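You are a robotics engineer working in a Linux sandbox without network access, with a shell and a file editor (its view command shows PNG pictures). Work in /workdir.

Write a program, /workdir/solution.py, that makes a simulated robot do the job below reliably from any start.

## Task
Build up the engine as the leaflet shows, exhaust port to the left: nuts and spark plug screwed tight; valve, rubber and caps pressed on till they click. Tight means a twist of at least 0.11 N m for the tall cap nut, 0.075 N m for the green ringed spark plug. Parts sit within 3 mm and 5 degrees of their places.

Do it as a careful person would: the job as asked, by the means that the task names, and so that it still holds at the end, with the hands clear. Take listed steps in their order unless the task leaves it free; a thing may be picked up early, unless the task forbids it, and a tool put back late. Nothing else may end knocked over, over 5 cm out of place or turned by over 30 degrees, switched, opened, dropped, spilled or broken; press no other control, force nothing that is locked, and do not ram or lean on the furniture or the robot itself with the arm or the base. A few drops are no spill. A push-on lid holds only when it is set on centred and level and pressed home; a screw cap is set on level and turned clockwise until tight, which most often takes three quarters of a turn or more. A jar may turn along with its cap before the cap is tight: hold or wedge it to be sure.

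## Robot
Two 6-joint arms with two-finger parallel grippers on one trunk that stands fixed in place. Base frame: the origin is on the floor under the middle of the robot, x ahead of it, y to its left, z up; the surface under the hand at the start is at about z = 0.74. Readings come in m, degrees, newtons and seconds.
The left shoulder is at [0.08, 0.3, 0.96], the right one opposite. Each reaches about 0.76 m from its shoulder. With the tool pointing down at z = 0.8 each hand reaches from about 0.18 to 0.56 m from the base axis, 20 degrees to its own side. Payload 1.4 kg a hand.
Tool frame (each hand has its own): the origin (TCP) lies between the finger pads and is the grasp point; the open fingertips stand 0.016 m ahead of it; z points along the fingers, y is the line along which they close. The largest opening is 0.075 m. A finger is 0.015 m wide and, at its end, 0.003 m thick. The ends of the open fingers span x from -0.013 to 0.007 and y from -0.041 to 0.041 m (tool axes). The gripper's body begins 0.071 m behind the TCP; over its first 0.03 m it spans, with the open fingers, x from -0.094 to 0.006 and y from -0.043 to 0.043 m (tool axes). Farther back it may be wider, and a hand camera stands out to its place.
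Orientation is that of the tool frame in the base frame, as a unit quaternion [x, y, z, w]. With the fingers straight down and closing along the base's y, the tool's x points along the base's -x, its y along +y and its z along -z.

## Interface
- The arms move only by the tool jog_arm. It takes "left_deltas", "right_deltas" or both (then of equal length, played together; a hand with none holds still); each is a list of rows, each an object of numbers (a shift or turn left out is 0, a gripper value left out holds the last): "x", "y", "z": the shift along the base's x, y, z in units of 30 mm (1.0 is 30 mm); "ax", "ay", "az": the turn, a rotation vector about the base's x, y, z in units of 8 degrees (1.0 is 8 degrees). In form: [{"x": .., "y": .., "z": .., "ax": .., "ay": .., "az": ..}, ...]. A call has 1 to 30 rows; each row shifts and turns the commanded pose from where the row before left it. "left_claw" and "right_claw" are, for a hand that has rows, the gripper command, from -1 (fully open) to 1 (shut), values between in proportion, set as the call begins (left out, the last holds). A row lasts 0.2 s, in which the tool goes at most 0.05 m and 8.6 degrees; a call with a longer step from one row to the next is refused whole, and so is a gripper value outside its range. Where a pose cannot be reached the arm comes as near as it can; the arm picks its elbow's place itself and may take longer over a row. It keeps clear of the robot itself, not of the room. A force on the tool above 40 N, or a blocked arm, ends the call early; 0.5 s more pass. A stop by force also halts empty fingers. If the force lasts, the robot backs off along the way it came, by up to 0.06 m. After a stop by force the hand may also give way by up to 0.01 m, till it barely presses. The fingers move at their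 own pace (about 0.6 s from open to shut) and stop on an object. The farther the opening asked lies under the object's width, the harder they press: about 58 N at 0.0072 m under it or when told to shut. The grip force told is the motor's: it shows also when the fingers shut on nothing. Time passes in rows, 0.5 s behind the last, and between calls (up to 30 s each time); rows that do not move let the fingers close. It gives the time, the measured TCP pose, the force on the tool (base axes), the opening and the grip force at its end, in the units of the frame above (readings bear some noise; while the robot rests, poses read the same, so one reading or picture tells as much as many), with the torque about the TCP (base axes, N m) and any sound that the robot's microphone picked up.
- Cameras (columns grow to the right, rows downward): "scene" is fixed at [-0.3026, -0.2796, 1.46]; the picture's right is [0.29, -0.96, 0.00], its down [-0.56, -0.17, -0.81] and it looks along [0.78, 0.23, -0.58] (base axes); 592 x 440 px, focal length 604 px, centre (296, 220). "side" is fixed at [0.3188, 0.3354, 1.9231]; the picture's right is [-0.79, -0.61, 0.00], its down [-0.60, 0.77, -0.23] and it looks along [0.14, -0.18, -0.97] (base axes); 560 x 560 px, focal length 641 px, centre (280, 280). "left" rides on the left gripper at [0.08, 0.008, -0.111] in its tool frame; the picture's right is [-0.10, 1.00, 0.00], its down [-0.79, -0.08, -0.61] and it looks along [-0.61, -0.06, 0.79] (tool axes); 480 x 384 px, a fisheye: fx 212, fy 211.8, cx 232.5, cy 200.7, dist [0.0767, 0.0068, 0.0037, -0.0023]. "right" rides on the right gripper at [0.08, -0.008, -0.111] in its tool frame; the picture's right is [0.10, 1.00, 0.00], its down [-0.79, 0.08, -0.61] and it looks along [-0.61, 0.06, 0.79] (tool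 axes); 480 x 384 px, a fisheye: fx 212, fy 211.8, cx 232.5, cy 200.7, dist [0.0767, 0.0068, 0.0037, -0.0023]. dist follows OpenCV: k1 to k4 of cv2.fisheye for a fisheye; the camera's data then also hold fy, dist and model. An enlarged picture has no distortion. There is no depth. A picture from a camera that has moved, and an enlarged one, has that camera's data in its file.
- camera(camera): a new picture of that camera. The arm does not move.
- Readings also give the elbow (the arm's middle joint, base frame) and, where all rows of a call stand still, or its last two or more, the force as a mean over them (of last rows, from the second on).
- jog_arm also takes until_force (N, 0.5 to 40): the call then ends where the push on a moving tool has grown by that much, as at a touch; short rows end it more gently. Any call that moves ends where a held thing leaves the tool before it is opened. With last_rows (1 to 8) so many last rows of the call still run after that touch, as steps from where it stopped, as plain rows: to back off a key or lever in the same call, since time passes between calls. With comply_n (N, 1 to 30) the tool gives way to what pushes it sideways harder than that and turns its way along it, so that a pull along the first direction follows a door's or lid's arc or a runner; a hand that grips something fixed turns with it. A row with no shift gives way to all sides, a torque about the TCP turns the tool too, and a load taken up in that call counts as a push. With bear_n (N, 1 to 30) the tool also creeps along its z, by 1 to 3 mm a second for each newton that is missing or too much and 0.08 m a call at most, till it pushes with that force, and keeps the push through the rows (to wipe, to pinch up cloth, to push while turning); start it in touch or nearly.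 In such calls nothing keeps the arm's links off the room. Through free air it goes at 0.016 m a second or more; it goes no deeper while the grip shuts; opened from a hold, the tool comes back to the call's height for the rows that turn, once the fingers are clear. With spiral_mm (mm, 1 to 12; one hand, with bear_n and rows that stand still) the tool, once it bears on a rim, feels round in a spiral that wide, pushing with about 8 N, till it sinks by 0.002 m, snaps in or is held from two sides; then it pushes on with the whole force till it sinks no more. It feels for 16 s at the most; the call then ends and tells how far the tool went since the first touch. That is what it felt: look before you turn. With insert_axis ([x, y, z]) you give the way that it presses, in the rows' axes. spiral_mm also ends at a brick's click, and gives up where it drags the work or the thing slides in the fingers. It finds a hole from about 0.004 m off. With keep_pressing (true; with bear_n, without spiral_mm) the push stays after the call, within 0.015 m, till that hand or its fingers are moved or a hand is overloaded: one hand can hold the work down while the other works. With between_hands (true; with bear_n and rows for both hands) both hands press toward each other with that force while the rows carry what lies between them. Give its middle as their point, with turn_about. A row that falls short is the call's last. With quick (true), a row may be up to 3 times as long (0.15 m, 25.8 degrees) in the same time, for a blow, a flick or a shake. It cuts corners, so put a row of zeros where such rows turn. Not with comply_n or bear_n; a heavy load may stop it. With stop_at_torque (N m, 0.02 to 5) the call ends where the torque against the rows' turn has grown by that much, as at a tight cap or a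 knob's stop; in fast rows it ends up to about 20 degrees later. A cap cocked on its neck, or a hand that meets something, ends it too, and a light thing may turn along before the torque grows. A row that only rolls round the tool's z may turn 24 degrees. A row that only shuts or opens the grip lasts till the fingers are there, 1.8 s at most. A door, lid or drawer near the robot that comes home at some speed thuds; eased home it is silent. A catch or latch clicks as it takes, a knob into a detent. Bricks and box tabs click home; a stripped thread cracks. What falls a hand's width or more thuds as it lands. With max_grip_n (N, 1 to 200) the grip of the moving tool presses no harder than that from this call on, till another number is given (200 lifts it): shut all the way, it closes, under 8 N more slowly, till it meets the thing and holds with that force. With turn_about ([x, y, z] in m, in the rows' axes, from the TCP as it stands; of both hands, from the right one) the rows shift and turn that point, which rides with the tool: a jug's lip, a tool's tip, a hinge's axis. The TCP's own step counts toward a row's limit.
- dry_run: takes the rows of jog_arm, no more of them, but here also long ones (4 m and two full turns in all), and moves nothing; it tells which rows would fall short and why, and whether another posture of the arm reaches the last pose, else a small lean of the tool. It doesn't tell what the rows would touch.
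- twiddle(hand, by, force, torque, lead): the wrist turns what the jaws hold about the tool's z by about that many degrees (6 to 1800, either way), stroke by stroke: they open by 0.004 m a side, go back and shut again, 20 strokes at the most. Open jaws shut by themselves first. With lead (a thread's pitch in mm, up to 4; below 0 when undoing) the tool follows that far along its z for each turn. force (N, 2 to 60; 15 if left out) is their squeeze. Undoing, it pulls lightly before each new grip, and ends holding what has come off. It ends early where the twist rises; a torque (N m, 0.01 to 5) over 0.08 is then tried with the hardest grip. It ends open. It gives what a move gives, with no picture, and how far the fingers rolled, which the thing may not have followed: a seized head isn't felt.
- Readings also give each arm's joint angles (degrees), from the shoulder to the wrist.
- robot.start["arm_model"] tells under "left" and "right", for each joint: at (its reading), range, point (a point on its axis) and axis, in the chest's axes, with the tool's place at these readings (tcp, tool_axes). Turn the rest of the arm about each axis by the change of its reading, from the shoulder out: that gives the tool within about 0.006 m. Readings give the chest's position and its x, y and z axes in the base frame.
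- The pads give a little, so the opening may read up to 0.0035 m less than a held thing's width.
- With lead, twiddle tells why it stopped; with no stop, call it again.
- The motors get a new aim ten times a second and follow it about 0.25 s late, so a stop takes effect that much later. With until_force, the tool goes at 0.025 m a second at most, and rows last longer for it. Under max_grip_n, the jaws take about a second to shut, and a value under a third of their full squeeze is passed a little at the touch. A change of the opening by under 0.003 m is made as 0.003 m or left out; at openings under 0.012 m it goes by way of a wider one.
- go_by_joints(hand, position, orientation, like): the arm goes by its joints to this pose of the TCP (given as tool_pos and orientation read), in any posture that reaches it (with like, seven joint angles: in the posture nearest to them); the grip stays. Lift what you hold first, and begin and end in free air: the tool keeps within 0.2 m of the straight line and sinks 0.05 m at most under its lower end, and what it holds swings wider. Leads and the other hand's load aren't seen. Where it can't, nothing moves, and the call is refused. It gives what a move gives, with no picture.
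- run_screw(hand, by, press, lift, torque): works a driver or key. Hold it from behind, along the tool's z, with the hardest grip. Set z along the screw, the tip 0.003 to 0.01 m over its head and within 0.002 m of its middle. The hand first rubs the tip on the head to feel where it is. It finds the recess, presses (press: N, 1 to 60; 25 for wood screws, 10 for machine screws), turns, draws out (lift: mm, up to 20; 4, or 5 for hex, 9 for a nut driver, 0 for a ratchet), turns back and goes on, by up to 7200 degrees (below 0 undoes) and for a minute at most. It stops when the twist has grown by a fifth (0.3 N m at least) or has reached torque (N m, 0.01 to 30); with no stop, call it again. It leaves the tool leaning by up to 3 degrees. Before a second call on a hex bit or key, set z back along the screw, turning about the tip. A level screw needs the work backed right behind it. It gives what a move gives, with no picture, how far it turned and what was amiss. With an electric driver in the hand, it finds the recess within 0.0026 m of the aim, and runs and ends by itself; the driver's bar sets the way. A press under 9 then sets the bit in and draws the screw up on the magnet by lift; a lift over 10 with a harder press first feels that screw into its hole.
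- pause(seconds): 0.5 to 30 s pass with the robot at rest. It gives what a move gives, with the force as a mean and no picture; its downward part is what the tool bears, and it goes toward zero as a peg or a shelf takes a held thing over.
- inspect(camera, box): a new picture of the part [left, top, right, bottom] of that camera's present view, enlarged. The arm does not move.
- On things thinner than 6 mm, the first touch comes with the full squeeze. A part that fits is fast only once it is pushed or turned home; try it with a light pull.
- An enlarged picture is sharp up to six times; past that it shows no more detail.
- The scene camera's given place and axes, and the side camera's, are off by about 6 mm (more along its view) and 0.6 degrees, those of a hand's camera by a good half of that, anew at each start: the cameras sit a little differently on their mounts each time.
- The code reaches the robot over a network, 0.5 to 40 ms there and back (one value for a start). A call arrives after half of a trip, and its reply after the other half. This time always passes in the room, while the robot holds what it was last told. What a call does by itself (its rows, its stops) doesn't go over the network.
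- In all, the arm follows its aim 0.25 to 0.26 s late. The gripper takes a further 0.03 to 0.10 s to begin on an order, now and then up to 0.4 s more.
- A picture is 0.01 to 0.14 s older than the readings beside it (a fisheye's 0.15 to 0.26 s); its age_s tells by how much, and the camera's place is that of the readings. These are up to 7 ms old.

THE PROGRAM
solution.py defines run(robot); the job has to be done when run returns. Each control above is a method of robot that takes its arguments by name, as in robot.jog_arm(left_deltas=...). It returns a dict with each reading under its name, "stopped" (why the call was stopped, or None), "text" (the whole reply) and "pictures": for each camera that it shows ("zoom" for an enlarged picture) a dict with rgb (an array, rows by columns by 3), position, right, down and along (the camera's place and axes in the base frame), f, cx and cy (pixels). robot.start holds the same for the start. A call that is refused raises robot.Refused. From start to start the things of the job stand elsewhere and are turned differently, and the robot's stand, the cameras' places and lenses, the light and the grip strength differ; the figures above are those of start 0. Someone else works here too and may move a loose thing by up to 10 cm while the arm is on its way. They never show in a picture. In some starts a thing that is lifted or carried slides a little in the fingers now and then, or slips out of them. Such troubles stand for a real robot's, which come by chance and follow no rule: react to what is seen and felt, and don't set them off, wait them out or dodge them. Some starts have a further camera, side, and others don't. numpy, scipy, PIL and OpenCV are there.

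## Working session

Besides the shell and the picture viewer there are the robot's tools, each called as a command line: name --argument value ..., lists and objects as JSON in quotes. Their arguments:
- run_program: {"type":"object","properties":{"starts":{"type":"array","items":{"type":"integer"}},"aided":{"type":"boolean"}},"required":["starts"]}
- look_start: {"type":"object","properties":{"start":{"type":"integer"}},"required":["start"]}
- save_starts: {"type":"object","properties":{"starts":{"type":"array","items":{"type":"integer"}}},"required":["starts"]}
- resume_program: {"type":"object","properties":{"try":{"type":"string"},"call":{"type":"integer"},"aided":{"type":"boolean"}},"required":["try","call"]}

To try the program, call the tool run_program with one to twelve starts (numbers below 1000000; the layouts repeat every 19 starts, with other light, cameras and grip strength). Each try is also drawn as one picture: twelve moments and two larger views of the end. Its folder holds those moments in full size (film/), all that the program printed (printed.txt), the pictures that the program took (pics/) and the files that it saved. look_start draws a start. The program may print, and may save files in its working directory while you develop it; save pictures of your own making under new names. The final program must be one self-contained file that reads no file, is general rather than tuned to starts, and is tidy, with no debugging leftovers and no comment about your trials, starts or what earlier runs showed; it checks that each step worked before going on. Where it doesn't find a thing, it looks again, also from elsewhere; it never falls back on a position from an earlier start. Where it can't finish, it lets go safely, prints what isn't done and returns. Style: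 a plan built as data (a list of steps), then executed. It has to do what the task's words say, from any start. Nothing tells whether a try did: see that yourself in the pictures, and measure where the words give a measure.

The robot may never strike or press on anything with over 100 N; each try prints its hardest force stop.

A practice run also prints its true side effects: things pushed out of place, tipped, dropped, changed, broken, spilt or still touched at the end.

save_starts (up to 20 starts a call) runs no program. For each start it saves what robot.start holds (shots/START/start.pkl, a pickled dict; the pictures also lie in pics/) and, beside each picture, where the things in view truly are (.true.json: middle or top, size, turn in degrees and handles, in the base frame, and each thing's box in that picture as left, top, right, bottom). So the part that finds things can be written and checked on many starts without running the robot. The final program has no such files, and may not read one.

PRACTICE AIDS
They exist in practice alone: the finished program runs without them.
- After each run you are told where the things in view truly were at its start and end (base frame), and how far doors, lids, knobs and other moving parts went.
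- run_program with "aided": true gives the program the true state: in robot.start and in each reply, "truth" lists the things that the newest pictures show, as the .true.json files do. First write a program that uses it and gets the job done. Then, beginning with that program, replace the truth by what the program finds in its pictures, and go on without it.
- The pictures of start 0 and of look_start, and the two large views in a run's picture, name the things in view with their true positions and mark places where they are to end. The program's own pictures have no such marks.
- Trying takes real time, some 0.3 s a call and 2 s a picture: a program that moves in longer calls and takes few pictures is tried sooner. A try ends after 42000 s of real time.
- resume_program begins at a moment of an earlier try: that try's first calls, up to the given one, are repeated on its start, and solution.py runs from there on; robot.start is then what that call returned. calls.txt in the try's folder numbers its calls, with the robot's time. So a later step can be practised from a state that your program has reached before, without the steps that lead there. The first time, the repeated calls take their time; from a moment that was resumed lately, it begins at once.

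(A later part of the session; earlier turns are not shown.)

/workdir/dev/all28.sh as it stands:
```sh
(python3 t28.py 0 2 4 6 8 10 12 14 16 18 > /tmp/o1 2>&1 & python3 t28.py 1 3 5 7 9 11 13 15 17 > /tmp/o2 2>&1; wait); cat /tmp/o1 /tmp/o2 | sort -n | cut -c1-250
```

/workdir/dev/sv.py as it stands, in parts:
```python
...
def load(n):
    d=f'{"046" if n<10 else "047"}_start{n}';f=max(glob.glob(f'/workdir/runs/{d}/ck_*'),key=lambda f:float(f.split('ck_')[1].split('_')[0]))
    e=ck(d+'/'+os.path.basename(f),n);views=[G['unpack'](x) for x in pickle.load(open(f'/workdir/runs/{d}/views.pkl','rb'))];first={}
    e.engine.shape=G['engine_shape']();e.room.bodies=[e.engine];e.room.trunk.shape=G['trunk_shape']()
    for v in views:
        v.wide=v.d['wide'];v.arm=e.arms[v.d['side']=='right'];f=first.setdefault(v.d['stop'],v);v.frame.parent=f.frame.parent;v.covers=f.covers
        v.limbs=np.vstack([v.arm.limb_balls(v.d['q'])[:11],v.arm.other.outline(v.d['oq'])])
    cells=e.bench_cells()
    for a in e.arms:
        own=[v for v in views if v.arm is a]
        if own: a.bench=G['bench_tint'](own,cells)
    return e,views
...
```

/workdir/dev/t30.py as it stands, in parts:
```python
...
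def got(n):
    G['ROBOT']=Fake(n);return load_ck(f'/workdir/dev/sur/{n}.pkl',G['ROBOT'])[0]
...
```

run_program --starts '[0,1,2,3,4,5,6,7,8,9]'

```text
start 0: the program ran to its end; ended at 90 s after 100 calls; force stops 0; side effects: none; picture: runs/048_start0/film.png
truly, at the start (base frame, m): base gasket middle [0.546, 0.226, 0.755], turned -135.0 degrees; copper head gasket middle [0.631, 0.312, 0.755], turned -135.0 degrees; finned barrel middle [0.677, 0.128, 0.777], turned -108.0 degrees; cylinder head middle [0.797, 0.244, 0.756], turned -70.0 degrees; hollow dowel middle [0.549, 0.329, 0.748], turned 131.0 degrees; hollow dowel middle [0.577, -0.137, 0.748], turned -74.0 degrees; thick washer middle [0.412, 0.118, 0.756], turned -135.0 degrees; thick washer middle [0.377, 0.083, 0.756], turned -135.0 degrees; thick washer middle [0.342, 0.047, 0.756], turned -135.0 degrees; thick washer middle [0.306, 0.012, 0.756], turned -135.0 degrees; tall cap nut middle [0.446, 0.052, 0.754], turned 167.0 degrees; tall cap nut middle [0.337, 0.097, 0.747], turned -22.0 degrees; tall cap nut middle [0.412, 0.011, 0.754], turned 81.0 degrees; tall cap nut middle [0.253, -0.034, 0.752], turned -47.0 degrees; green ringed spark plug middle [0.323, -0.139, 0.757], turned -135.0 degrees; plug cap middle [0.477, -0.206, 0.75], turned 31.0 degrees
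truly, at the end (base frame, m): base gasket middle [0.546, 0.226, 0.755], turned -135.0 degrees; copper head gasket middle [0.631, 0.312, 0.755], turned -135.0 degrees; finned barrel middle [0.677, 0.128, 0.777], turned -108.0 degrees; cylinder head middle [0.797, 0.244, 0.756], turned -70.0 degrees; hollow dowel middle [0.549, 0.329, 0.748], turned 131.0 degrees; hollow dowel middle [0.577, -0.137, 0.748], turned -74.0 degrees; thick washer middle [0.412, 0.118, 0.756], turned -135.0 degrees; thick washer middle [0.377, 0.083, 0.756], turned -135.0 degrees; thick washer middle [0.342, 0.047, 0.756], turned -135.0 degrees; thick washer middle [0.306, 0.012, 0.756], turned -135.0 degrees; tall cap nut middle [0.446, 0.052, 0.754], turned 167.0 degrees; tall cap nut middle [0.337, 0.097, 0.747], turned -22.0 degrees; tall cap nut middle [0.412, 0.011, 0.754], turned 81.0 degrees; tall cap nut middle [0.253, -0.034, 0.752], turned -47.0 degrees; green ringed spark plug middle [0.323, -0.139, 0.757], turned -135.0 degrees; plug cap middle [0.477, -0.206, 0.75], turned 31.0 degrees
CK call 44 t 44 cpu 4 bearings
stops 8 views 41
CK call 100 t 90 cpu 6 scanned

start 1: the program ran to its end; ended at 114 s after 119 calls; force stops 0; side effects: none; picture: runs/048_start1/film.png
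truly, at the start (base frame, m): base gasket middle [0.28, 0.121, 0.755], turned -85.0 degrees; copper head gasket middle [0.269, 0.241, 0.755], turned -85.0 degrees; finned barrel middle [0.415, 0.088, 0.777], turned -66.0 degrees; cylinder head middle [0.431, 0.293, 0.756], turned -84.0 degrees; hollow dowel middle [0.527, -0.141, 0.748], turned -106.0 degrees; hollow dowel middle [0.515, -0.236, 0.748], turned 165.0 degrees; thick washer middle [0.2, -0.032, 0.756], turned -92.0 degrees; thick washer middle [0.199, -0.082, 0.756], turned -92.0 degrees; thick washer middle [0.197, -0.132, 0.756], turned -92.0 degrees; thick washer middle [0.196, -0.182, 0.756], turned -92.0 degrees; tall cap nut middle [0.31, 0.04, 0.747], turned -117.0 degrees; tall cap nut middle [0.268, -0.111, 0.754], turned 87.0 degrees; tall cap nut middle [0.33, -0.179, 0.753], turned 160.0 degrees; tall cap nut middle [0.238, -0.184, 0.761], turned -92.0 degrees; green ringed spark plug middle [0.359, -0.291, 0.751], turned -48.0 degrees; plug cap middle [0.526, -0.278, 0.75], turned -17.0 degrees
truly, at the end (base frame, m): base gasket middle [0.28, 0.121, 0.755], turned -85.0 degrees; copper head gasket middle [0.269, 0.241, 0.755], turned -85.0 degrees; finned barrel middle [0.415, 0.088, 0.777], turned -66.0 degrees; cylinder head middle [0.431, 0.293, 0.756], turned -84.0 degrees; hollow dowel middle [0.527, -0.141, 0.748], turned -106.0 degrees; hollow dowel middle [0.515, -0.236, 0.748], turned 165.0 degrees; thick washer middle [0.2, -0.032, 0.756], turned -92.0 degrees; thick washer middle [0.199, -0.082, 0.756], turned -92.0 degrees; thick washer middle [0.197, -0.132, 0.756], turned -92.0 degrees; thick washer middle [0.196, -0.182, 0.756], turned -92.0 degrees; tall cap nut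 middle [0.31, 0.04, 0.747], turned -117.0 degrees; tall cap nut middle [0.268, -0.111, 0.754], turned 87.0 degrees; tall cap nut middle [0.33, -0.179, 0.753], turned 160.0 degrees; tall cap nut middle [0.238, -0.184, 0.761], turned -92.0 degrees; green ringed spark plug middle [0.359, -0.291, 0.751], turned -48.0 degrees; plug cap middle [0.526, -0.278, 0.75], turned -17.0 degrees
CK call 44 t 48 cpu 4 bearings
stops 12 views 54
CK call 119 t 114 cpu 7 scanned

start 2: the program ran to its end; ended at 116 s after 120 calls; force stops 0; side effects: none; picture: runs/048_start2/film.png
truly, at the start (base frame, m): base gasket middle [0.362, 0.07, 0.755], turned -90.0 degrees; copper head gasket middle [0.362, 0.19, 0.755], turned -90.0 degrees; finned barrel middle [0.56, -0.003, 0.777], turned -106.0 degrees; cylinder head middle [0.535, 0.171, 0.756], turned 133.0 degrees; hollow dowel middle [0.435, 0.264, 0.748], turned -134.0 degrees; hollow dowel middle [0.602, -0.404, 0.748], turned 145.0 degrees; thick washer middle [0.358, -0.075, 0.756], turned -90.0 degrees; thick washer middle [0.358, -0.125, 0.756], turned -90.0 degrees; thick washer middle [0.358, -0.175, 0.756], turned -90.0 degrees; thick washer middle [0.358, -0.225, 0.756], turned -90.0 degrees; tall cap nut middle [0.316, -0.056, 0.747], turned -10.0 degrees; tall cap nut middle [0.443, -0.1, 0.751], turned 112.0 degrees; tall cap nut middle [0.455, -0.188, 0.747], turned 177.0 degrees; tall cap nut middle [0.307, -0.313, 0.747], turned 61.0 degrees; green ringed spark plug middle [0.506, -0.37, 0.75], turned -115.0 degrees; plug cap middle [0.708, -0.264, 0.75], turned 58.0 degrees
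truly, at the end (base frame, m): base gasket middle [0.362, 0.07, 0.755], turned -90.0 degrees; copper head gasket middle [0.362, 0.19, 0.755], turned -90.0 degrees; finned barrel middle [0.56, -0.003, 0.777], turned -106.0 degrees; cylinder head middle [0.535, 0.171, 0.756], turned 133.0 degrees; hollow dowel middle [0.435, 0.264, 0.748], turned -134.0 degrees; hollow dowel middle [0.602, -0.404, 0.748], turned 145.0 degrees; thick washer middle [0.358, -0.075, 0.756], turned -90.0 degrees; thick washer middle [0.358, -0.125, 0.756], turned -90.0 degrees; thick washer middle [0.358, -0.175, 0.756], turned -90.0 degrees; thick washer middle [0.358, -0.225, 0.756], turned -90.0 degrees; tall cap nut middle [0.316, -0.056, 0.747], turned -10.0 degrees; tall cap nut middle [0.443, -0.1, 0.751], turned 112.0 degrees; tall cap nut middle [0.455, -0.188, 0.747], turned 177.0 degrees; tall cap nut middle [0.307, -0.313, 0.747], turned 61.0 degrees; green ringed spark plug middle [0.506, -0.37, 0.75], turned -115.0 degrees; plug cap middle [0.708, -0.264, 0.75], turned 58.0 degrees
CK call 41 t 46 cpu 3 bearings
stops 12 views 58
CK call 120 t 116 cpu 6 scanned

start 3: the program ran to its end; ended at 91 s after 98 calls; force stops 0; side effects: none; picture: runs/048_start3/film.png
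truly, at the start (base frame, m): base gasket middle [0.545, 0.183, 0.755], turned -135.0 degrees; copper head gasket middle [0.629, 0.268, 0.755], turned -135.0 degrees; finned barrel middle [0.611, 0.067, 0.777], turned 57.0 degrees; cylinder head middle [0.796, 0.238, 0.756], turned 16.0 degrees; hollow dowel middle [0.53, 0.286, 0.748], turned -59.0 degrees; hollow dowel middle [0.425, -0.334, 0.748], turned -166.0 degrees; thick washer middle [0.412, 0.118, 0.756], turned -135.0 degrees; thick washer middle [0.377, 0.083, 0.756], turned -135.0 degrees; thick washer middle [0.342, 0.047, 0.756], turned -135.0 degrees; thick washer middle [0.306, 0.012, 0.756], turned -135.0 degrees; tall cap nut middle [0.476, 0.084, 0.754], turned 12.0 degrees; tall cap nut middle [0.377, 0.161, 0.747], turned -179.0 degrees; tall cap nut middle [0.371, 0.018, 0.761], turned -135.0 degrees; tall cap nut middle [0.294, 0.071, 0.747], turned 97.0 degrees; green ringed spark plug middle [0.469, -0.172, 0.756], turned -149.0 degrees; plug cap middle [0.373, -0.232, 0.75], turned 113.0 degrees
truly, at the end (base frame, m): base gasket middle [0.545, 0.183, 0.755], turned -135.0 degrees; copper head gasket middle [0.629, 0.268, 0.755], turned -135.0 degrees; finned barrel middle [0.611, 0.067, 0.777], turned 57.0 degrees; cylinder head middle [0.796, 0.238, 0.756], turned 16.0 degrees; hollow dowel middle [0.53, 0.286, 0.748], turned -59.0 degrees; hollow dowel middle [0.425, -0.334, 0.748], turned -166.0 degrees; thick washer middle [0.412, 0.118, 0.756], turned -135.0 degrees; thick washer middle [0.377, 0.083, 0.756], turned -135.0 degrees; thick washer middle [0.342, 0.047, 0.756], turned -135.0 degrees; thick washer middle [0.306, 0.012, 0.756], turned -135.0 degrees; tall cap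 nut middle [0.476, 0.084, 0.754], turned 12.0 degrees; tall cap nut middle [0.377, 0.161, 0.747], turned -179.0 degrees; tall cap nut middle [0.371, 0.018, 0.761], turned -135.0 degrees; tall cap nut middle [0.294, 0.071, 0.747], turned 97.0 degrees; green ringed spark plug middle [0.469, -0.172, 0.756], turned -149.0 degrees; plug cap middle [0.373, -0.232, 0.75], turned 113.0 degrees
CK call 44 t 47 cpu 4 bearings
stops 7 views 41
CK call 98 t 91 cpu 6 scanned

start 4: the program ran to its end; ended at 92 s after 95 calls; force stops 0; side effects: none; picture: runs/048_start4/film.png
truly, at the start (base frame, m): base gasket middle [0.569, 0.177, 0.755], turned -125.0 degrees; copper head gasket middle [0.637, 0.275, 0.755], turned -125.0 degrees; finned barrel middle [0.659, -0.001, 0.777], turned -9.0 degrees; cylinder head middle [0.751, 0.141, 0.756], turned -94.0 degrees; hollow dowel middle [0.561, 0.042, 0.748], turned -7.0 degrees; hollow dowel middle [0.341, 0.056, 0.748], turned 175.0 degrees; thick washer middle [0.448, 0.083, 0.756], turned -135.0 degrees; thick washer middle [0.412, 0.047, 0.756], turned -135.0 degrees; thick washer middle [0.377, 0.012, 0.756], turned -135.0 degrees; thick washer middle [0.342, -0.023, 0.756], turned -135.0 degrees; tall cap nut middle [0.433, 0.14, 0.747], turned 21.0 degrees; tall cap nut middle [0.442, 0.018, 0.761], turned -135.0 degrees; tall cap nut middle [0.421, -0.037, 0.754], turned -42.0 degrees; tall cap nut middle [0.373, -0.082, 0.754], turned -158.0 degrees; green ringed spark plug middle [0.326, -0.17, 0.75], turned 35.0 degrees; plug cap middle [0.509, -0.366, 0.75], turned -61.0 degrees
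truly, at the end (base frame, m): base gasket middle [0.569, 0.177, 0.755], turned -125.0 degrees; copper head gasket middle [0.637, 0.275, 0.755], turned -125.0 degrees; finned barrel middle [0.659, -0.001, 0.777], turned -9.0 degrees; cylinder head middle [0.751, 0.141, 0.756], turned -94.0 degrees; hollow dowel middle [0.561, 0.042, 0.748], turned -7.0 degrees; hollow dowel middle [0.341, 0.056, 0.748], turned 175.0 degrees; thick washer middle [0.448, 0.083, 0.756], turned -135.0 degrees; thick washer middle [0.412, 0.047, 0.756], turned -135.0 degrees; thick washer middle [0.377, 0.012, 0.756], turned -135.0 degrees; thick washer middle [0.342, -0.023, 0.756], turned -135.0 degrees; tall cap nut middle [0.433, 0.14, 0.747], turned 21.0 degrees; tall cap nut middle [0.442, 0.018, 0.761], turned -135.0 degrees; tall cap nut middle [0.421, -0.037, 0.754], turned -42.0 degrees; tall cap nut middle [0.373, -0.082, 0.754], turned -158.0 degrees; green ringed spark plug middle [0.326, -0.17, 0.75], turned 35.0 degrees; plug cap middle [0.509, -0.366, 0.75], turned -61.0 degrees
CK call 43 t 48 cpu 4 bearings
stops 7 views 39
CK call 95 t 92 cpu 5 scanned

start 5: the program ran to its end; ended at 96 s after 96 calls; force stops 0; side effects: none; picture: runs/048_start5/film.png
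truly, at the start (base frame, m): base gasket middle [0.587, 0.174, 0.755], turned -144.0 degrees; copper head gasket middle [0.684, 0.245, 0.755], turned -144.0 degrees; finned barrel middle [0.633, -0.012, 0.777], turned -121.0 degrees; cylinder head middle [0.759, 0.124, 0.756], turned 81.0 degrees; hollow dowel middle [0.257, -0.061, 0.748], turned -103.0 degrees; hollow dowel middle [0.55, -0.25, 0.748], turned 63.0 degrees; thick washer middle [0.448, 0.083, 0.756], turned -135.0 degrees; thick washer middle [0.412, 0.047, 0.756], turned -135.0 degrees; thick washer middle [0.377, 0.012, 0.756], turned -135.0 degrees; thick washer middle [0.342, -0.023, 0.756], turned -135.0 degrees; tall cap nut middle [0.513, 0.073, 0.754], turned 154.0 degrees; tall cap nut middle [0.483, -0.014, 0.747], turned -33.0 degrees; tall cap nut middle [0.329, 0.041, 0.747], turned -77.0 degrees; tall cap nut middle [0.384, -0.076, 0.754], turned -83.0 degrees; green ringed spark plug middle [0.502, -0.309, 0.75], turned -168.0 degrees; plug cap middle [0.213, -0.22, 0.75], turned -144.0 degrees
truly, at the end (base frame, m): base gasket middle [0.587, 0.174, 0.755], turned -144.0 degrees; copper head gasket middle [0.684, 0.245, 0.755], turned -144.0 degrees; finned barrel middle [0.633, -0.012, 0.777], turned -121.0 degrees; cylinder head middle [0.759, 0.124, 0.756], turned 81.0 degrees; hollow dowel middle [0.257, -0.061, 0.748], turned -103.0 degrees; hollow dowel middle [0.55, -0.25, 0.748], turned 63.0 degrees; thick washer middle [0.448, 0.083, 0.756], turned -135.0 degrees; thick washer middle [0.412, 0.047, 0.756], turned -135.0 degrees; thick washer middle [0.377, 0.012, 0.756], turned -135.0 degrees; thick washer middle [0.342, -0.023, 0.756], turned -135.0 degrees;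 tall cap nut middle [0.513, 0.073, 0.754], turned 154.0 degrees; tall cap nut middle [0.483, -0.014, 0.747], turned -33.0 degrees; tall cap nut middle [0.329, 0.041, 0.747], turned -77.0 degrees; tall cap nut middle [0.384, -0.076, 0.754], turned -83.0 degrees; green ringed spark plug middle [0.502, -0.309, 0.75], turned -168.0 degrees; plug cap middle [0.213, -0.22, 0.75], turned -144.0 degrees
CK call 43 t 50 cpu 4 bearings
stops 7 views 40
CK call 96 t 96 cpu 5 scanned

start 6: the program ran to its end; ended at 88 s after 96 calls; force stops 0; side effects: none; picture: runs/048_start6/film.png
truly, at the start (base frame, m): base gasket middle [0.515, 0.145, 0.755], turned -140.0 degrees; copper head gasket middle [0.606, 0.223, 0.755], turned -140.0 degrees; finned barrel middle [0.597, -0.013, 0.777], turned 123.0 degrees; cylinder head middle [0.759, 0.074, 0.756], turned -122.0 degrees; thick washer middle [0.412, 0.047, 0.756], turned -135.0 degrees; thick washer middle [0.377, 0.012, 0.756], turned -135.0 degrees; thick washer middle [0.342, -0.023, 0.756], turned -135.0 degrees; thick washer middle [0.306, -0.059, 0.756], turned -135.0 degrees; tall cap nut middle [0.442, 0.018, 0.761], turned -135.0 degrees; tall cap nut middle [0.407, -0.018, 0.761], turned -135.0 degrees; tall cap nut middle [0.371, -0.053, 0.761], turned -135.0 degrees; tall cap nut middle [0.287, -0.153, 0.747], turned 59.0 degrees; green ringed spark plug middle [0.266, -0.195, 0.75], turned 88.0 degrees; plug cap middle [0.522, -0.4, 0.75], turned -20.0 degrees; reed valve middle [0.553, -0.252, 0.762], turned -102.0 degrees; inlet rubber middle [0.468, -0.33, 0.755], turned 23.0 degrees
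truly, at the end (base frame, m): base gasket middle [0.515, 0.145, 0.755], turned -140.0 degrees; copper head gasket middle [0.606, 0.223, 0.755], turned -140.0 degrees; finned barrel middle [0.597, -0.013, 0.777], turned 123.0 degrees; cylinder head middle [0.759, 0.074, 0.756], turned -122.0 degrees; thick washer middle [0.412, 0.047, 0.756], turned -135.0 degrees; thick washer middle [0.377, 0.012, 0.756], turned -135.0 degrees; thick washer middle [0.342, -0.023, 0.756], turned -135.0 degrees; thick washer middle [0.306, -0.059, 0.756], turned -135.0 degrees; tall cap nut middle [0.442, 0.018, 0.761], turned -135.0 degrees; tall cap nut middle [0.407, -0.018, 0.761], turned -135.0 degrees; tall cap nut middle [0.371, -0.053, 0.761], turned -135.0 degrees; tall cap nut middle [0.287, -0.153, 0.747], turned 59.0 degrees; green ringed spark plug middle [0.266, -0.195, 0.75], turned 88.0 degrees; plug cap middle [0.522, -0.4, 0.75], turned -20.0 degrees; reed valve middle [0.553, -0.252, 0.762], turned -102.0 degrees; inlet rubber middle [0.468, -0.33, 0.755], turned 23.0 degrees
CK call 44 t 46 cpu 4 bearings
stops 7 views 39
CK call 96 t 88 cpu 6 scanned

start 7: the program ran to its end; ended at 102 s after 109 calls; force stops 0; side effects: none; picture: runs/048_start7/film.png
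truly, at the start (base frame, m): base gasket middle [0.51, 0.216, 0.755], turned -130.0 degrees; copper head gasket middle [0.587, 0.308, 0.755], turned -130.0 degrees; finned barrel middle [0.619, 0.046, 0.777], turned -25.0 degrees; cylinder head middle [0.718, 0.178, 0.756], turned -17.0 degrees; hollow dowel middle [0.503, 0.104, 0.756], turned -8.0 degrees; hollow dowel middle [0.462, 0.028, 0.748], turned -111.0 degrees; thick washer middle [0.412, 0.118, 0.756], turned -135.0 degrees; thick washer middle [0.377, 0.083, 0.756], turned -135.0 degrees; thick washer middle [0.342, 0.047, 0.756], turned -135.0 degrees; thick washer middle [0.306, 0.012, 0.756], turned -135.0 degrees; tall cap nut middle [0.554, 0.142, 0.747], turned 17.0 degrees; tall cap nut middle [0.361, 0.144, 0.747], turned 163.0 degrees; tall cap nut middle [0.382, -0.013, 0.754], turned 96.0 degrees; tall cap nut middle [0.344, -0.076, 0.747], turned 162.0 degrees; green ringed spark plug middle [0.629, -0.266, 0.75], turned -47.0 degrees; plug cap middle [0.246, -0.113, 0.75], turned -67.0 degrees
truly, at the end (base frame, m): base gasket middle [0.51, 0.216, 0.755], turned -130.0 degrees; copper head gasket middle [0.587, 0.308, 0.755], turned -130.0 degrees; finned barrel middle [0.619, 0.046, 0.777], turned -25.0 degrees; cylinder head middle [0.718, 0.178, 0.756], turned -17.0 degrees; hollow dowel middle [0.503, 0.104, 0.756], turned -8.0 degrees; hollow dowel middle [0.462, 0.028, 0.748], turned -111.0 degrees; thick washer middle [0.412, 0.118, 0.756], turned -135.0 degrees; thick washer middle [0.377, 0.083, 0.756], turned -135.0 degrees; thick washer middle [0.342, 0.047, 0.756], turned -135.0 degrees; thick washer middle [0.306, 0.012, 0.756], turned -135.0 degrees; tall cap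 nut middle [0.554, 0.142, 0.747], turned 17.0 degrees; tall cap nut middle [0.361, 0.144, 0.747], turned 163.0 degrees; tall cap nut middle [0.382, -0.013, 0.754], turned 96.0 degrees; tall cap nut middle [0.344, -0.076, 0.747], turned 162.0 degrees; green ringed spark plug middle [0.629, -0.266, 0.75], turned -47.0 degrees; plug cap middle [0.246, -0.113, 0.75], turned -67.0 degrees
CK call 49 t 52 cpu 4 bearings
stops 8 views 46
CK call 109 t 102 cpu 6 scanned

start 8: the program ran to its end; ended at 115 s after 126 calls; force stops 0; side effects: none; picture: runs/048_start8/film.png
truly, at the start (base frame, m): base gasket middle [0.35, 0.105, 0.755], turned -90.0 degrees; copper head gasket middle [0.35, 0.225, 0.755], turned -90.0 degrees; finned barrel middle [0.497, 0.145, 0.777], turned -171.0 degrees; cylinder head middle [0.499, 0.273, 0.756], turned 177.0 degrees; hollow dowel middle [0.404, 0.351, 0.748], turned -37.0 degrees; hollow dowel middle [0.309, -0.278, 0.748], turned -175.0 degrees; thick washer middle [0.308, -0.025, 0.756], turned -90.0 degrees; thick washer middle [0.308, -0.075, 0.756], turned -90.0 degrees; thick washer middle [0.308, -0.125, 0.756], turned -90.0 degrees; thick washer middle [0.308, -0.175, 0.756], turned -90.0 degrees; tall cap nut middle [0.375, 0.021, 0.754], turned 75.0 degrees; tall cap nut middle [0.383, -0.041, 0.754], turned 119.0 degrees; tall cap nut middle [0.399, -0.147, 0.746], turned 152.0 degrees; tall cap nut middle [0.277, -0.209, 0.746], turned -179.0 degrees; green ringed spark plug middle [0.396, -0.234, 0.749], turned 178.0 degrees; plug cap middle [0.372, -0.317, 0.75], turned -109.0 degrees
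truly, at the end (base frame, m): base gasket middle [0.35, 0.105, 0.755], turned -90.0 degrees; copper head gasket middle [0.35, 0.225, 0.755], turned -90.0 degrees; finned barrel middle [0.497, 0.145, 0.777], turned -171.0 degrees; cylinder head middle [0.499, 0.273, 0.756], turned 177.0 degrees; hollow dowel middle [0.404, 0.351, 0.748], turned -37.0 degrees; hollow dowel middle [0.309, -0.278, 0.748], turned -175.0 degrees; thick washer middle [0.308, -0.025, 0.756], turned -90.0 degrees; thick washer middle [0.308, -0.075, 0.756], turned -90.0 degrees; thick washer middle [0.308, -0.125, 0.756], turned -90.0 degrees; thick washer middle [0.308, -0.175, 0.756], turned -90.0 degrees; tall cap nut middle [0.375, 0.021, 0.754], turned 75.0 degrees; tall cap nut middle [0.383, -0.041, 0.754], turned 119.0 degrees; tall cap nut middle [0.399, -0.147, 0.746], turned 152.0 degrees; tall cap nut middle [0.277, -0.209, 0.746], turned -179.0 degrees; green ringed spark plug middle [0.396, -0.234, 0.749], turned 178.0 degrees; plug cap middle [0.372, -0.317, 0.75], turned -109.0 degrees
CK call 43 t 46 cpu 4 bearings
stops 12 views 62
CK call 126 t 115 cpu 6 scanned

start 9: the program ran to its end; ended at 119 s after 118 calls; force stops 0; side effects: none; picture: runs/048_start9/film.png
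truly, at the start (base frame, m): base gasket middle [0.32, 0.125, 0.755], turned -105.0 degrees; copper head gasket middle [0.351, 0.241, 0.755], turned -105.0 degrees; finned barrel middle [0.511, 0.103, 0.777], turned 93.0 degrees; cylinder head middle [0.511, 0.3, 0.756], turned -16.0 degrees; hollow dowel middle [0.662, 0.052, 0.748], turned -68.0 degrees; hollow dowel middle [0.408, -0.37, 0.748], turned -119.0 degrees; thick washer middle [0.308, -0.025, 0.756], turned -90.0 degrees; thick washer middle [0.308, -0.075, 0.756], turned -90.0 degrees; thick washer middle [0.308, -0.125, 0.756], turned -90.0 degrees; thick washer middle [0.308, -0.175, 0.756], turned -90.0 degrees; tall cap nut middle [0.392, -0.057, 0.752], turned 65.0 degrees; tall cap nut middle [0.405, -0.104, 0.747], turned -170.0 degrees; tall cap nut middle [0.35, -0.125, 0.761], turned -90.0 degrees; tall cap nut middle [0.293, -0.274, 0.747], turned -171.0 degrees; green ringed spark plug middle [0.586, -0.253, 0.75], turned -114.0 degrees; plug cap middle [0.474, -0.322, 0.75], turned -133.0 degrees
truly, at the end (base frame, m): base gasket middle [0.32, 0.125, 0.755], turned -105.0 degrees; copper head gasket middle [0.351, 0.241, 0.755], turned -105.0 degrees; finned barrel middle [0.511, 0.103, 0.777], turned 93.0 degrees; cylinder head middle [0.511, 0.3, 0.756], turned -16.0 degrees; hollow dowel middle [0.662, 0.052, 0.748], turned -68.0 degrees; hollow dowel middle [0.408, -0.37, 0.748], turned -119.0 degrees; thick washer middle [0.308, -0.025, 0.756], turned -90.0 degrees; thick washer middle [0.308, -0.075, 0.756], turned -90.0 degrees; thick washer middle [0.308, -0.125, 0.756], turned -90.0 degrees; thick washer middle [0.308, -0.175, 0.756], turned -90.0 degrees; tall cap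 nut middle [0.392, -0.057, 0.752], turned 65.0 degrees; tall cap nut middle [0.405, -0.104, 0.747], turned -170.0 degrees; tall cap nut middle [0.35, -0.125, 0.761], turned -90.0 degrees; tall cap nut middle [0.293, -0.274, 0.747], turned -171.0 degrees; green ringed spark plug middle [0.586, -0.253, 0.75], turned -114.0 degrees; plug cap middle [0.474, -0.322, 0.75], turned -133.0 degrees
CK call 43 t 48 cpu 4 bearings
stops 12 views 55
CK call 118 t 119 cpu 6 scanned
```

```bash
cd /workdir
cd dev; sed -i 's/"046" if n<10 else "047"/"048" if n<10 else "049"/' sv.py
```

```text
(no output)
```

run_program --starts '[10,11,12,13,14,15,16,17,18]'

```text
start 10: the program ran to its end; ended at 108 s after 125 calls; force stops 0; side effects: none; picture: runs/049_start10/film.png
truly, at the start (base frame, m): base gasket middle [0.351, 0.209, 0.755], turned -95.0 degrees; copper head gasket middle [0.361, 0.328, 0.755], turned -95.0 degrees; finned barrel middle [0.516, 0.255, 0.777], turned -121.0 degrees; cylinder head middle [0.448, 0.46, 0.756], turned 27.0 degrees; hollow dowel middle [0.497, 0.128, 0.748], turned 134.0 degrees; hollow dowel middle [0.565, -0.078, 0.754], turned 74.0 degrees; thick washer middle [0.308, 0.075, 0.756], turned -90.0 degrees; thick washer middle [0.308, 0.025, 0.756], turned -90.0 degrees; thick washer middle [0.308, -0.025, 0.756], turned -90.0 degrees; thick washer middle [0.308, -0.075, 0.756], turned -90.0 degrees; tall cap nut middle [0.273, 0.164, 0.747], turned -91.0 degrees; tall cap nut middle [0.247, 0.102, 0.747], turned 90.0 degrees; tall cap nut middle [0.337, 0.004, 0.754], turned -66.0 degrees; tall cap nut middle [0.274, -0.056, 0.751], turned -85.0 degrees; green ringed spark plug middle [0.425,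 -0.111, 0.756], turned 81.0 degrees; plug cap middle [0.429, -0.198, 0.75], turned -112.0 degrees
truly, at the end (base frame, m): base gasket middle [0.351, 0.209, 0.755], turned -95.0 degrees; copper head gasket middle [0.361, 0.328, 0.755], turned -95.0 degrees; finned barrel middle [0.516, 0.255, 0.777], turned -121.0 degrees; cylinder head middle [0.448, 0.46, 0.756], turned 27.0 degrees; hollow dowel middle [0.497, 0.128, 0.748], turned 134.0 degrees; hollow dowel middle [0.565, -0.078, 0.754], turned 74.0 degrees; thick washer middle [0.308, 0.075, 0.756], turned -90.0 degrees; thick washer middle [0.308, 0.025, 0.756], turned -90.0 degrees; thick washer middle [0.308, -0.025, 0.756], turned -90.0 degrees; thick washer middle [0.308, -0.075, 0.756], turned -90.0 degrees; tall cap nut middle [0.273, 0.164, 0.747], turned -91.0 degrees; tall cap nut middle [0.247, 0.102, 0.747], turned 90.0 degrees; tall cap nut middle [0.337, 0.004, 0.754], turned -66.0 degrees; tall cap nut middle [0.274, -0.056, 0.751], turned -85.0 degrees; green ringed spark plug middle [0.425, -0.111, 0.756], turned 81.0 degrees; plug cap middle [0.429, -0.198, 0.75], turned -112.0 degrees
CK call 43 t 46 cpu 3 bearings
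stops 12 views 62
CK call 125 t 108 cpu 6 scanned

start 11: the program ran to its end; ended at 94 s after 100 calls; force stops 0; side effects: none; picture: runs/049_start11/film.png
truly, at the start (base frame, m): base gasket middle [0.545, 0.182, 0.755], turned -135.0 degrees; copper head gasket middle [0.631, 0.266, 0.755], turned -135.0 degrees; finned barrel middle [0.638, 0.054, 0.777], turned 82.0 degrees; cylinder head middle [0.807, 0.23, 0.756], turned -84.0 degrees; hollow dowel middle [0.443, 0.21, 0.748], turned -46.0 degrees; hollow dowel middle [0.26, -0.03, 0.756], turned -85.0 degrees; thick washer middle [0.412, 0.118, 0.756], turned -135.0 degrees; thick washer middle [0.377, 0.083, 0.756], turned -135.0 degrees; thick washer middle [0.342, 0.047, 0.756], turned -135.0 degrees; thick washer middle [0.306, 0.012, 0.756], turned -135.0 degrees; tall cap nut middle [0.461, 0.061, 0.754], turned 119.0 degrees; tall cap nut middle [0.354, 0.139, 0.747], turned -13.0 degrees; tall cap nut middle [0.374, -0.022, 0.754], turned -112.0 degrees; tall cap nut middle [0.23, -0.099, 0.747], turned 80.0 degrees; green ringed spark plug middle [0.29, -0.294, 0.791], turned -121.0 degrees; plug cap middle [0.276, -0.196, 0.75], turned -126.0 degrees
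truly, at the end (base frame, m): base gasket middle [0.545, 0.182, 0.755], turned -135.0 degrees; copper head gasket middle [0.631, 0.266, 0.755], turned -135.0 degrees; finned barrel middle [0.638, 0.054, 0.777], turned 82.0 degrees; cylinder head middle [0.807, 0.23, 0.756], turned -84.0 degrees; hollow dowel middle [0.443, 0.21, 0.748], turned -46.0 degrees; hollow dowel middle [0.26, -0.03, 0.756], turned -85.0 degrees; thick washer middle [0.412, 0.118, 0.756], turned -135.0 degrees; thick washer middle [0.377, 0.083, 0.756], turned -135.0 degrees; thick washer middle [0.342, 0.047, 0.756], turned -135.0 degrees; thick washer middle [0.306, 0.012, 0.756], turned -135.0 degrees; tall cap nut middle [0.461, 0.061, 0.754], turned 119.0 degrees; tall cap nut middle [0.354, 0.139, 0.747], turned -13.0 degrees; tall cap nut middle [0.374, -0.022, 0.754], turned -112.0 degrees; tall cap nut middle [0.23, -0.099, 0.747], turned 80.0 degrees; green ringed spark plug middle [0.29, -0.294, 0.791], turned -121.0 degrees; plug cap middle [0.276, -0.196, 0.75], turned -126.0 degrees
CK call 44 t 48 cpu 4 bearings
stops 8 views 41
CK call 100 t 94 cpu 5 scanned

start 12: the program ran to its end; ended at 119 s after 124 calls; force stops 0; side effects: none; picture: runs/049_start12/film.png
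truly, at the start (base frame, m): base gasket middle [0.228, 0.459, 0.755], turned -92.0 degrees; copper head gasket middle [0.232, 0.579, 0.755], turned -92.0 degrees; finned barrel middle [0.387, 0.444, 0.777], turned -144.0 degrees; cylinder head middle [0.406, 0.645, 0.756], turned -53.0 degrees; hollow dowel middle [0.526, 0.463, 0.748], turned -106.0 degrees; hollow dowel middle [0.301, 0.166, 0.748], turned -42.0 degrees; thick washer middle [0.208, 0.325, 0.756], turned -90.0 degrees; thick washer middle [0.208, 0.275, 0.756], turned -90.0 degrees; thick washer middle [0.208, 0.225, 0.756], turned -90.0 degrees; thick washer middle [0.208, 0.175, 0.756], turned -90.0 degrees; tall cap nut middle [0.309, 0.323, 0.75], turned 44.0 degrees; tall cap nut middle [0.301, 0.264, 0.747], turned -36.0 degrees; tall cap nut middle [0.25, 0.225, 0.761], turned -90.0 degrees; tall cap nut middle [0.195, 0.059, 0.747], turned -110.0 degrees; green ringed spark plug middle [0.619, 0.011, 0.75], turned 100.0 degrees; plug cap middle [0.234, 0.003, 0.75], turned 139.0 degrees
truly, at the end (base frame, m): base gasket middle [0.228, 0.459, 0.755], turned -92.0 degrees; copper head gasket middle [0.232, 0.579, 0.755], turned -92.0 degrees; finned barrel middle [0.387, 0.444, 0.777], turned -144.0 degrees; cylinder head middle [0.406, 0.645, 0.756], turned -53.0 degrees; hollow dowel middle [0.526, 0.463, 0.748], turned -106.0 degrees; hollow dowel middle [0.301, 0.166, 0.748], turned -42.0 degrees; thick washer middle [0.208, 0.325, 0.756], turned -90.0 degrees; thick washer middle [0.208, 0.275, 0.756], turned -90.0 degrees; thick washer middle [0.208, 0.225, 0.756], turned -90.0 degrees; thick washer middle [0.208, 0.175, 0.756], turned -90.0 degrees; tall cap nut middle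 [0.309, 0.323, 0.75], turned 44.0 degrees; tall cap nut middle [0.301, 0.264, 0.747], turned -36.0 degrees; tall cap nut middle [0.25, 0.225, 0.761], turned -90.0 degrees; tall cap nut middle [0.195, 0.059, 0.747], turned -110.0 degrees; green ringed spark plug middle [0.619, 0.011, 0.75], turned 100.0 degrees; plug cap middle [0.234, 0.003, 0.75], turned 139.0 degrees
CK call 43 t 45 cpu 4 bearings
stops 12 views 60
CK call 124 t 119 cpu 6 scanned

start 13: the program ran to its end; ended at 109 s after 120 calls; force stops 0; side effects: none; picture: runs/049_start13/film.png
truly, at the start (base frame, m): base gasket middle [0.304, 0.174, 0.755], turned -77.0 degrees; copper head gasket middle [0.276, 0.291, 0.755], turned -77.0 degrees; finned barrel middle [0.466, 0.135, 0.777], turned 27.0 degrees; cylinder head middle [0.418, 0.378, 0.756], turned 168.0 degrees; hollow dowel middle [0.606, 0.166, 0.748], turned -130.0 degrees; hollow dowel middle [0.214, -0.06, 0.748], turned 166.0 degrees; thick washer middle [0.258, 0.025, 0.756], turned -90.0 degrees; thick washer middle [0.258, -0.025, 0.756], turned -90.0 degrees; thick washer middle [0.258, -0.075, 0.756], turned -90.0 degrees; thick washer middle [0.258, -0.125, 0.756], turned -90.0 degrees; tall cap nut middle [0.367, 0.064, 0.747], turned -84.0 degrees; tall cap nut middle [0.356, -0.118, 0.747], turned -4.0 degrees; tall cap nut middle [0.333, -0.152, 0.754], turned -129.0 degrees; tall cap nut middle [0.224, -0.168, 0.751], turned -77.0 degrees; green ringed spark plug middle [0.481, -0.411, 0.771], turned -129.0 degrees; plug cap middle [0.632, -0.34, 0.75], turned 157.0 degrees
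truly, at the end (base frame, m): base gasket middle [0.304, 0.174, 0.755], turned -77.0 degrees; copper head gasket middle [0.276, 0.291, 0.755], turned -77.0 degrees; finned barrel middle [0.466, 0.135, 0.777], turned 27.0 degrees; cylinder head middle [0.418, 0.378, 0.756], turned 168.0 degrees; hollow dowel middle [0.606, 0.166, 0.748], turned -130.0 degrees; hollow dowel middle [0.214, -0.06, 0.748], turned 166.0 degrees; thick washer middle [0.258, 0.025, 0.756], turned -90.0 degrees; thick washer middle [0.258, -0.025, 0.756], turned -90.0 degrees; thick washer middle [0.258, -0.075, 0.756], turned -90.0 degrees; thick washer middle [0.258, -0.125, 0.756], turned -90.0 degrees; tall cap nut middle [0.367, 0.064, 0.747], turned -84.0 degrees; tall cap nut middle [0.356, -0.118, 0.747], turned -4.0 degrees; tall cap nut middle [0.333, -0.152, 0.754], turned -129.0 degrees; tall cap nut middle [0.224, -0.168, 0.751], turned -77.0 degrees; green ringed spark plug middle [0.481, -0.411, 0.771], turned -129.0 degrees; plug cap middle [0.632, -0.34, 0.75], turned 157.0 degrees
CK call 44 t 47 cpu 4 bearings
stops 12 views 56
CK call 120 t 109 cpu 6 scanned

start 14: the program ran to its end; ended at 88 s after 99 calls; force stops 0; side effects: none; picture: runs/049_start14/film.png
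truly, at the start (base frame, m): base gasket middle [0.521, 0.106, 0.755], turned -141.0 degrees; copper head gasket middle [0.615, 0.182, 0.755], turned -141.0 degrees; finned barrel middle [0.652, 0.009, 0.777], turned -103.0 degrees; cylinder head middle [0.77, 0.098, 0.756], turned 45.0 degrees; hollow dowel middle [0.677, 0.29, 0.748], turned -165.0 degrees; hollow dowel middle [0.547, -0.214, 0.748], turned 101.0 degrees; thick washer middle [0.382, 0.042, 0.756], turned -138.0 degrees; thick washer middle [0.345, 0.008, 0.756], turned -138.0 degrees; thick washer middle [0.308, -0.025, 0.756], turned -138.0 degrees; thick washer middle [0.27, -0.059, 0.756], turned -138.0 degrees; tall cap nut middle [0.583, -0.11, 0.753], turned -104.0 degrees; tall cap nut middle [0.416, -0.053, 0.746], turned -73.0 degrees; tall cap nut middle [0.39, -0.111, 0.75], turned 50.0 degrees; tall cap nut middle [0.314, -0.115, 0.754], turned 26.0 degrees; green ringed spark plug middle [0.395, -0.451, 0.749], turned -180.0 degrees; plug cap middle [0.465, -0.337, 0.75], turned -145.0 degrees
truly, at the end (base frame, m): base gasket middle [0.521, 0.106, 0.755], turned -141.0 degrees; copper head gasket middle [0.615, 0.182, 0.755], turned -141.0 degrees; finned barrel middle [0.652, 0.009, 0.777], turned -103.0 degrees; cylinder head middle [0.77, 0.098, 0.756], turned 45.0 degrees; hollow dowel middle [0.677, 0.29, 0.748], turned -165.0 degrees; hollow dowel middle [0.547, -0.214, 0.748], turned 101.0 degrees; thick washer middle [0.382, 0.042, 0.756], turned -138.0 degrees; thick washer middle [0.345, 0.008, 0.756], turned -138.0 degrees; thick washer middle [0.308, -0.025, 0.756], turned -138.0 degrees; thick washer middle [0.27, -0.059, 0.756], turned -138.0 degrees; tall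 cap nut middle [0.583, -0.11, 0.753], turned -104.0 degrees; tall cap nut middle [0.416, -0.053, 0.746], turned -73.0 degrees; tall cap nut middle [0.39, -0.111, 0.75], turned 50.0 degrees; tall cap nut middle [0.314, -0.115, 0.754], turned 26.0 degrees; green ringed spark plug middle [0.395, -0.451, 0.749], turned -180.0 degrees; plug cap middle [0.465, -0.337, 0.75], turned -145.0 degrees
CK call 44 t 47 cpu 4 bearings
stops 7 views 42
CK call 99 t 88 cpu 5 scanned

start 15: the program ran to its end; ended at 100 s after 100 calls; force stops 0; side effects: none; picture: runs/049_start15/film.png
truly, at the start (base frame, m): base gasket middle [0.488, 0.161, 0.755], turned -136.0 degrees; copper head gasket middle [0.574, 0.244, 0.755], turned -136.0 degrees; finned barrel middle [0.596, 0.02, 0.777], turned 38.0 degrees; cylinder head middle [0.733, 0.165, 0.756], turned -20.0 degrees; hollow dowel middle [0.533, 0.07, 0.748], turned 50.0 degrees; hollow dowel middle [0.395, 0.058, 0.756], turned -108.0 degrees; thick washer middle [0.377, 0.083, 0.756], turned -135.0 degrees; thick washer middle [0.342, 0.047, 0.756], turned -135.0 degrees; thick washer middle [0.306, 0.012, 0.756], turned -135.0 degrees; thick washer middle [0.271, -0.023, 0.756], turned -135.0 degrees; tall cap nut middle [0.479, 0.054, 0.747], turned 40.0 degrees; tall cap nut middle [0.398, -0.002, 0.754], turned 63.0 degrees; tall cap nut middle [0.336, -0.018, 0.761], turned -135.0 degrees; tall cap nut middle [0.186, -0.09, 0.747], turned -40.0 degrees; green ringed spark plug middle [0.319, -0.358, 0.75], turned 125.0 degrees; plug cap middle [0.466, -0.219, 0.75], turned -110.0 degrees
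truly, at the end (base frame, m): base gasket middle [0.488, 0.161, 0.755], turned -136.0 degrees; copper head gasket middle [0.574, 0.244, 0.755], turned -136.0 degrees; finned barrel middle [0.596, 0.02, 0.777], turned 38.0 degrees; cylinder head middle [0.733, 0.165, 0.756], turned -20.0 degrees; hollow dowel middle [0.533, 0.07, 0.748], turned 50.0 degrees; hollow dowel middle [0.395, 0.058, 0.756], turned -108.0 degrees; thick washer middle [0.377, 0.083, 0.756], turned -135.0 degrees; thick washer middle [0.342, 0.047, 0.756], turned -135.0 degrees; thick washer middle [0.306, 0.012, 0.756], turned -135.0 degrees; thick washer middle [0.271, -0.023, 0.756], turned -135.0 degrees; tall cap nut middle [0.479, 0.054, 0.747], turned 40.0 degrees; tall cap nut middle [0.398, -0.002, 0.754], turned 63.0 degrees; tall cap nut middle [0.336, -0.018, 0.761], turned -135.0 degrees; tall cap nut middle [0.186, -0.09, 0.747], turned -40.0 degrees; green ringed spark plug middle [0.319, -0.358, 0.75], turned 125.0 degrees; plug cap middle [0.466, -0.219, 0.75], turned -110.0 degrees
CK call 44 t 49 cpu 5 bearings
stops 8 views 41
CK call 100 t 100 cpu 6 scanned

start 16: the program ran to its end; ended at 108 s after 126 calls; force stops 0; side effects: none; picture: runs/049_start16/film.png
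truly, at the start (base frame, m): base gasket middle [0.28, 0.164, 0.755], turned -97.0 degrees; copper head gasket middle [0.296, 0.283, 0.755], turned -97.0 degrees; finned barrel middle [0.44, 0.126, 0.777], turned 118.0 degrees; cylinder head middle [0.441, 0.286, 0.756], turned -80.0 degrees; hollow dowel middle [0.488, 0.005, 0.754], turned -15.0 degrees; hollow dowel middle [0.213, 0.069, 0.748], turned 175.0 degrees; thick washer middle [0.258, 0.025, 0.756], turned -90.0 degrees; thick washer middle [0.258, -0.025, 0.756], turned -90.0 degrees; thick washer middle [0.258, -0.075, 0.756], turned -90.0 degrees; thick washer middle [0.258, -0.125, 0.756], turned -90.0 degrees; tall cap nut middle [0.346, 0.045, 0.747], turned -179.0 degrees; tall cap nut middle [0.346, -0.067, 0.746], turned -166.0 degrees; tall cap nut middle [0.298, -0.101, 0.754], turned 91.0 degrees; tall cap nut middle [0.328, -0.135, 0.754], turned 5.0 degrees; green ringed spark plug middle [0.529, -0.198, 0.753], turned 0.0 degrees; plug cap middle [0.306, -0.273, 0.75], turned 166.0 degrees
truly, at the end (base frame, m): base gasket middle [0.28, 0.164, 0.755], turned -97.0 degrees; copper head gasket middle [0.296, 0.283, 0.755], turned -97.0 degrees; finned barrel middle [0.44, 0.126, 0.777], turned 118.0 degrees; cylinder head middle [0.441, 0.286, 0.756], turned -80.0 degrees; hollow dowel middle [0.488, 0.005, 0.754], turned -15.0 degrees; hollow dowel middle [0.213, 0.069, 0.748], turned 175.0 degrees; thick washer middle [0.258, 0.025, 0.756], turned -90.0 degrees; thick washer middle [0.258, -0.025, 0.756], turned -90.0 degrees; thick washer middle [0.258, -0.075, 0.756], turned -90.0 degrees; thick washer middle [0.258, -0.125, 0.756], turned -90.0 degrees; tall cap nut middle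 [0.346, 0.045, 0.747], turned -179.0 degrees; tall cap nut middle [0.346, -0.067, 0.746], turned -166.0 degrees; tall cap nut middle [0.298, -0.101, 0.754], turned 91.0 degrees; tall cap nut middle [0.328, -0.135, 0.754], turned 5.0 degrees; green ringed spark plug middle [0.529, -0.198, 0.753], turned 0.0 degrees; plug cap middle [0.306, -0.273, 0.75], turned 166.0 degrees
CK call 44 t 46 cpu 4 bearings
stops 12 views 62
CK call 126 t 108 cpu 6 scanned

start 17: the program ran to its end; ended at 93 s after 98 calls; force stops 0; side effects: none; picture: runs/049_start17/film.png
truly, at the start (base frame, m): base gasket middle [0.564, 0.176, 0.755], turned -132.0 degrees; copper head gasket middle [0.644, 0.265, 0.755], turned -132.0 degrees; finned barrel middle [0.657, 0.091, 0.777], turned -158.0 degrees; cylinder head middle [0.774, 0.239, 0.756], turned -49.0 degrees; hollow dowel middle [0.401, -0.021, 0.748], turned -176.0 degrees; hollow dowel middle [0.527, 0.095, 0.748], turned -114.0 degrees; thick washer middle [0.412, 0.118, 0.756], turned -135.0 degrees; thick washer middle [0.377, 0.083, 0.756], turned -135.0 degrees; thick washer middle [0.342, 0.047, 0.756], turned -135.0 degrees; thick washer middle [0.306, 0.012, 0.756], turned -135.0 degrees; tall cap nut middle [0.477, 0.206, 0.747], turned -99.0 degrees; tall cap nut middle [0.348, 0.102, 0.751], turned 20.0 degrees; tall cap nut middle [0.312, 0.087, 0.747], turned 65.0 degrees; tall cap nut middle [0.372, -0.077, 0.752], turned 137.0 degrees; green ringed spark plug middle [0.467, -0.225, 0.749], turned -10.0 degrees; plug cap middle [0.204, -0.087, 0.75], turned -151.0 degrees
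truly, at the end (base frame, m): base gasket middle [0.564, 0.176, 0.755], turned -132.0 degrees; copper head gasket middle [0.644, 0.265, 0.755], turned -132.0 degrees; finned barrel middle [0.657, 0.091, 0.777], turned -158.0 degrees; cylinder head middle [0.774, 0.239, 0.756], turned -49.0 degrees; hollow dowel middle [0.401, -0.021, 0.748], turned -176.0 degrees; hollow dowel middle [0.527, 0.095, 0.748], turned -114.0 degrees; thick washer middle [0.412, 0.118, 0.756], turned -135.0 degrees; thick washer middle [0.377, 0.083, 0.756], turned -135.0 degrees; thick washer middle [0.342, 0.047, 0.756], turned -135.0 degrees; thick washer middle [0.306, 0.012, 0.756], turned -135.0 degrees; tall cap nut middle [0.477, 0.206, 0.747], turned -99.0 degrees; tall cap nut middle [0.348, 0.102, 0.751], turned 20.0 degrees; tall cap nut middle [0.312, 0.087, 0.747], turned 65.0 degrees; tall cap nut middle [0.372, -0.077, 0.752], turned 137.0 degrees; green ringed spark plug middle [0.467, -0.225, 0.749], turned -10.0 degrees; plug cap middle [0.204, -0.087, 0.75], turned -151.0 degrees
CK call 44 t 48 cpu 4 bearings
stops 7 views 40
CK call 98 t 93 cpu 5 scanned

start 18: the program ran to its end; ended at 117 s after 130 calls; force stops 0; side effects: none; picture: runs/049_start18/film.png
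truly, at the start (base frame, m): base gasket middle [0.352, 0.232, 0.755], turned -79.0 degrees; copper head gasket middle [0.33, 0.349, 0.755], turned -79.0 degrees; finned barrel middle [0.641, -0.035, 0.777], turned -178.0 degrees; cylinder head middle [0.481, 0.403, 0.756], turned 16.0 degrees; hollow dowel middle [0.352, 0.037, 0.756], turned -62.0 degrees; hollow dowel middle [0.622, -0.144, 0.748], turned 157.0 degrees; thick washer middle [0.308, 0.075, 0.756], turned -90.0 degrees; thick washer middle [0.308, 0.025, 0.756], turned -90.0 degrees; thick washer middle [0.308, -0.025, 0.756], turned -90.0 degrees; thick washer middle [0.308, -0.075, 0.756], turned -90.0 degrees; tall cap nut middle [0.383, 0.042, 0.754], turned -104.0 degrees; tall cap nut middle [0.249, 0.004, 0.747], turned 149.0 degrees; tall cap nut middle [0.346, -0.243, 0.747], turned 138.0 degrees; tall cap nut middle [0.42, -0.093, 0.753], turned -128.0 degrees; green ringed spark plug middle [0.477, -0.233, 0.749], turned 71.0 degrees; plug cap middle [0.559, -0.224, 0.75], turned -36.0 degrees
truly, at the end (base frame, m): base gasket middle [0.352, 0.232, 0.755], turned -79.0 degrees; copper head gasket middle [0.33, 0.349, 0.755], turned -79.0 degrees; finned barrel middle [0.641, -0.035, 0.777], turned -178.0 degrees; cylinder head middle [0.481, 0.403, 0.756], turned 16.0 degrees; hollow dowel middle [0.352, 0.037, 0.756], turned -62.0 degrees; hollow dowel middle [0.622, -0.144, 0.748], turned 157.0 degrees; thick washer middle [0.308, 0.075, 0.756], turned -90.0 degrees; thick washer middle [0.308, 0.025, 0.756], turned -90.0 degrees; thick washer middle [0.308, -0.025, 0.756], turned -90.0 degrees; thick washer middle [0.308, -0.075, 0.756], turned -90.0 degrees; tall cap nut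 middle [0.383, 0.042, 0.754], turned -104.0 degrees; tall cap nut middle [0.249, 0.004, 0.747], turned 149.0 degrees; tall cap nut middle [0.346, -0.243, 0.747], turned 138.0 degrees; tall cap nut middle [0.42, -0.093, 0.753], turned -128.0 degrees; green ringed spark plug middle [0.477, -0.233, 0.749], turned 71.0 degrees; plug cap middle [0.559, -0.224, 0.75], turned -36.0 degrees
CK call 48 t 51 cpu 3 bearings
stops 12 views 62
CK call 130 t 117 cpu 6 scanned
```

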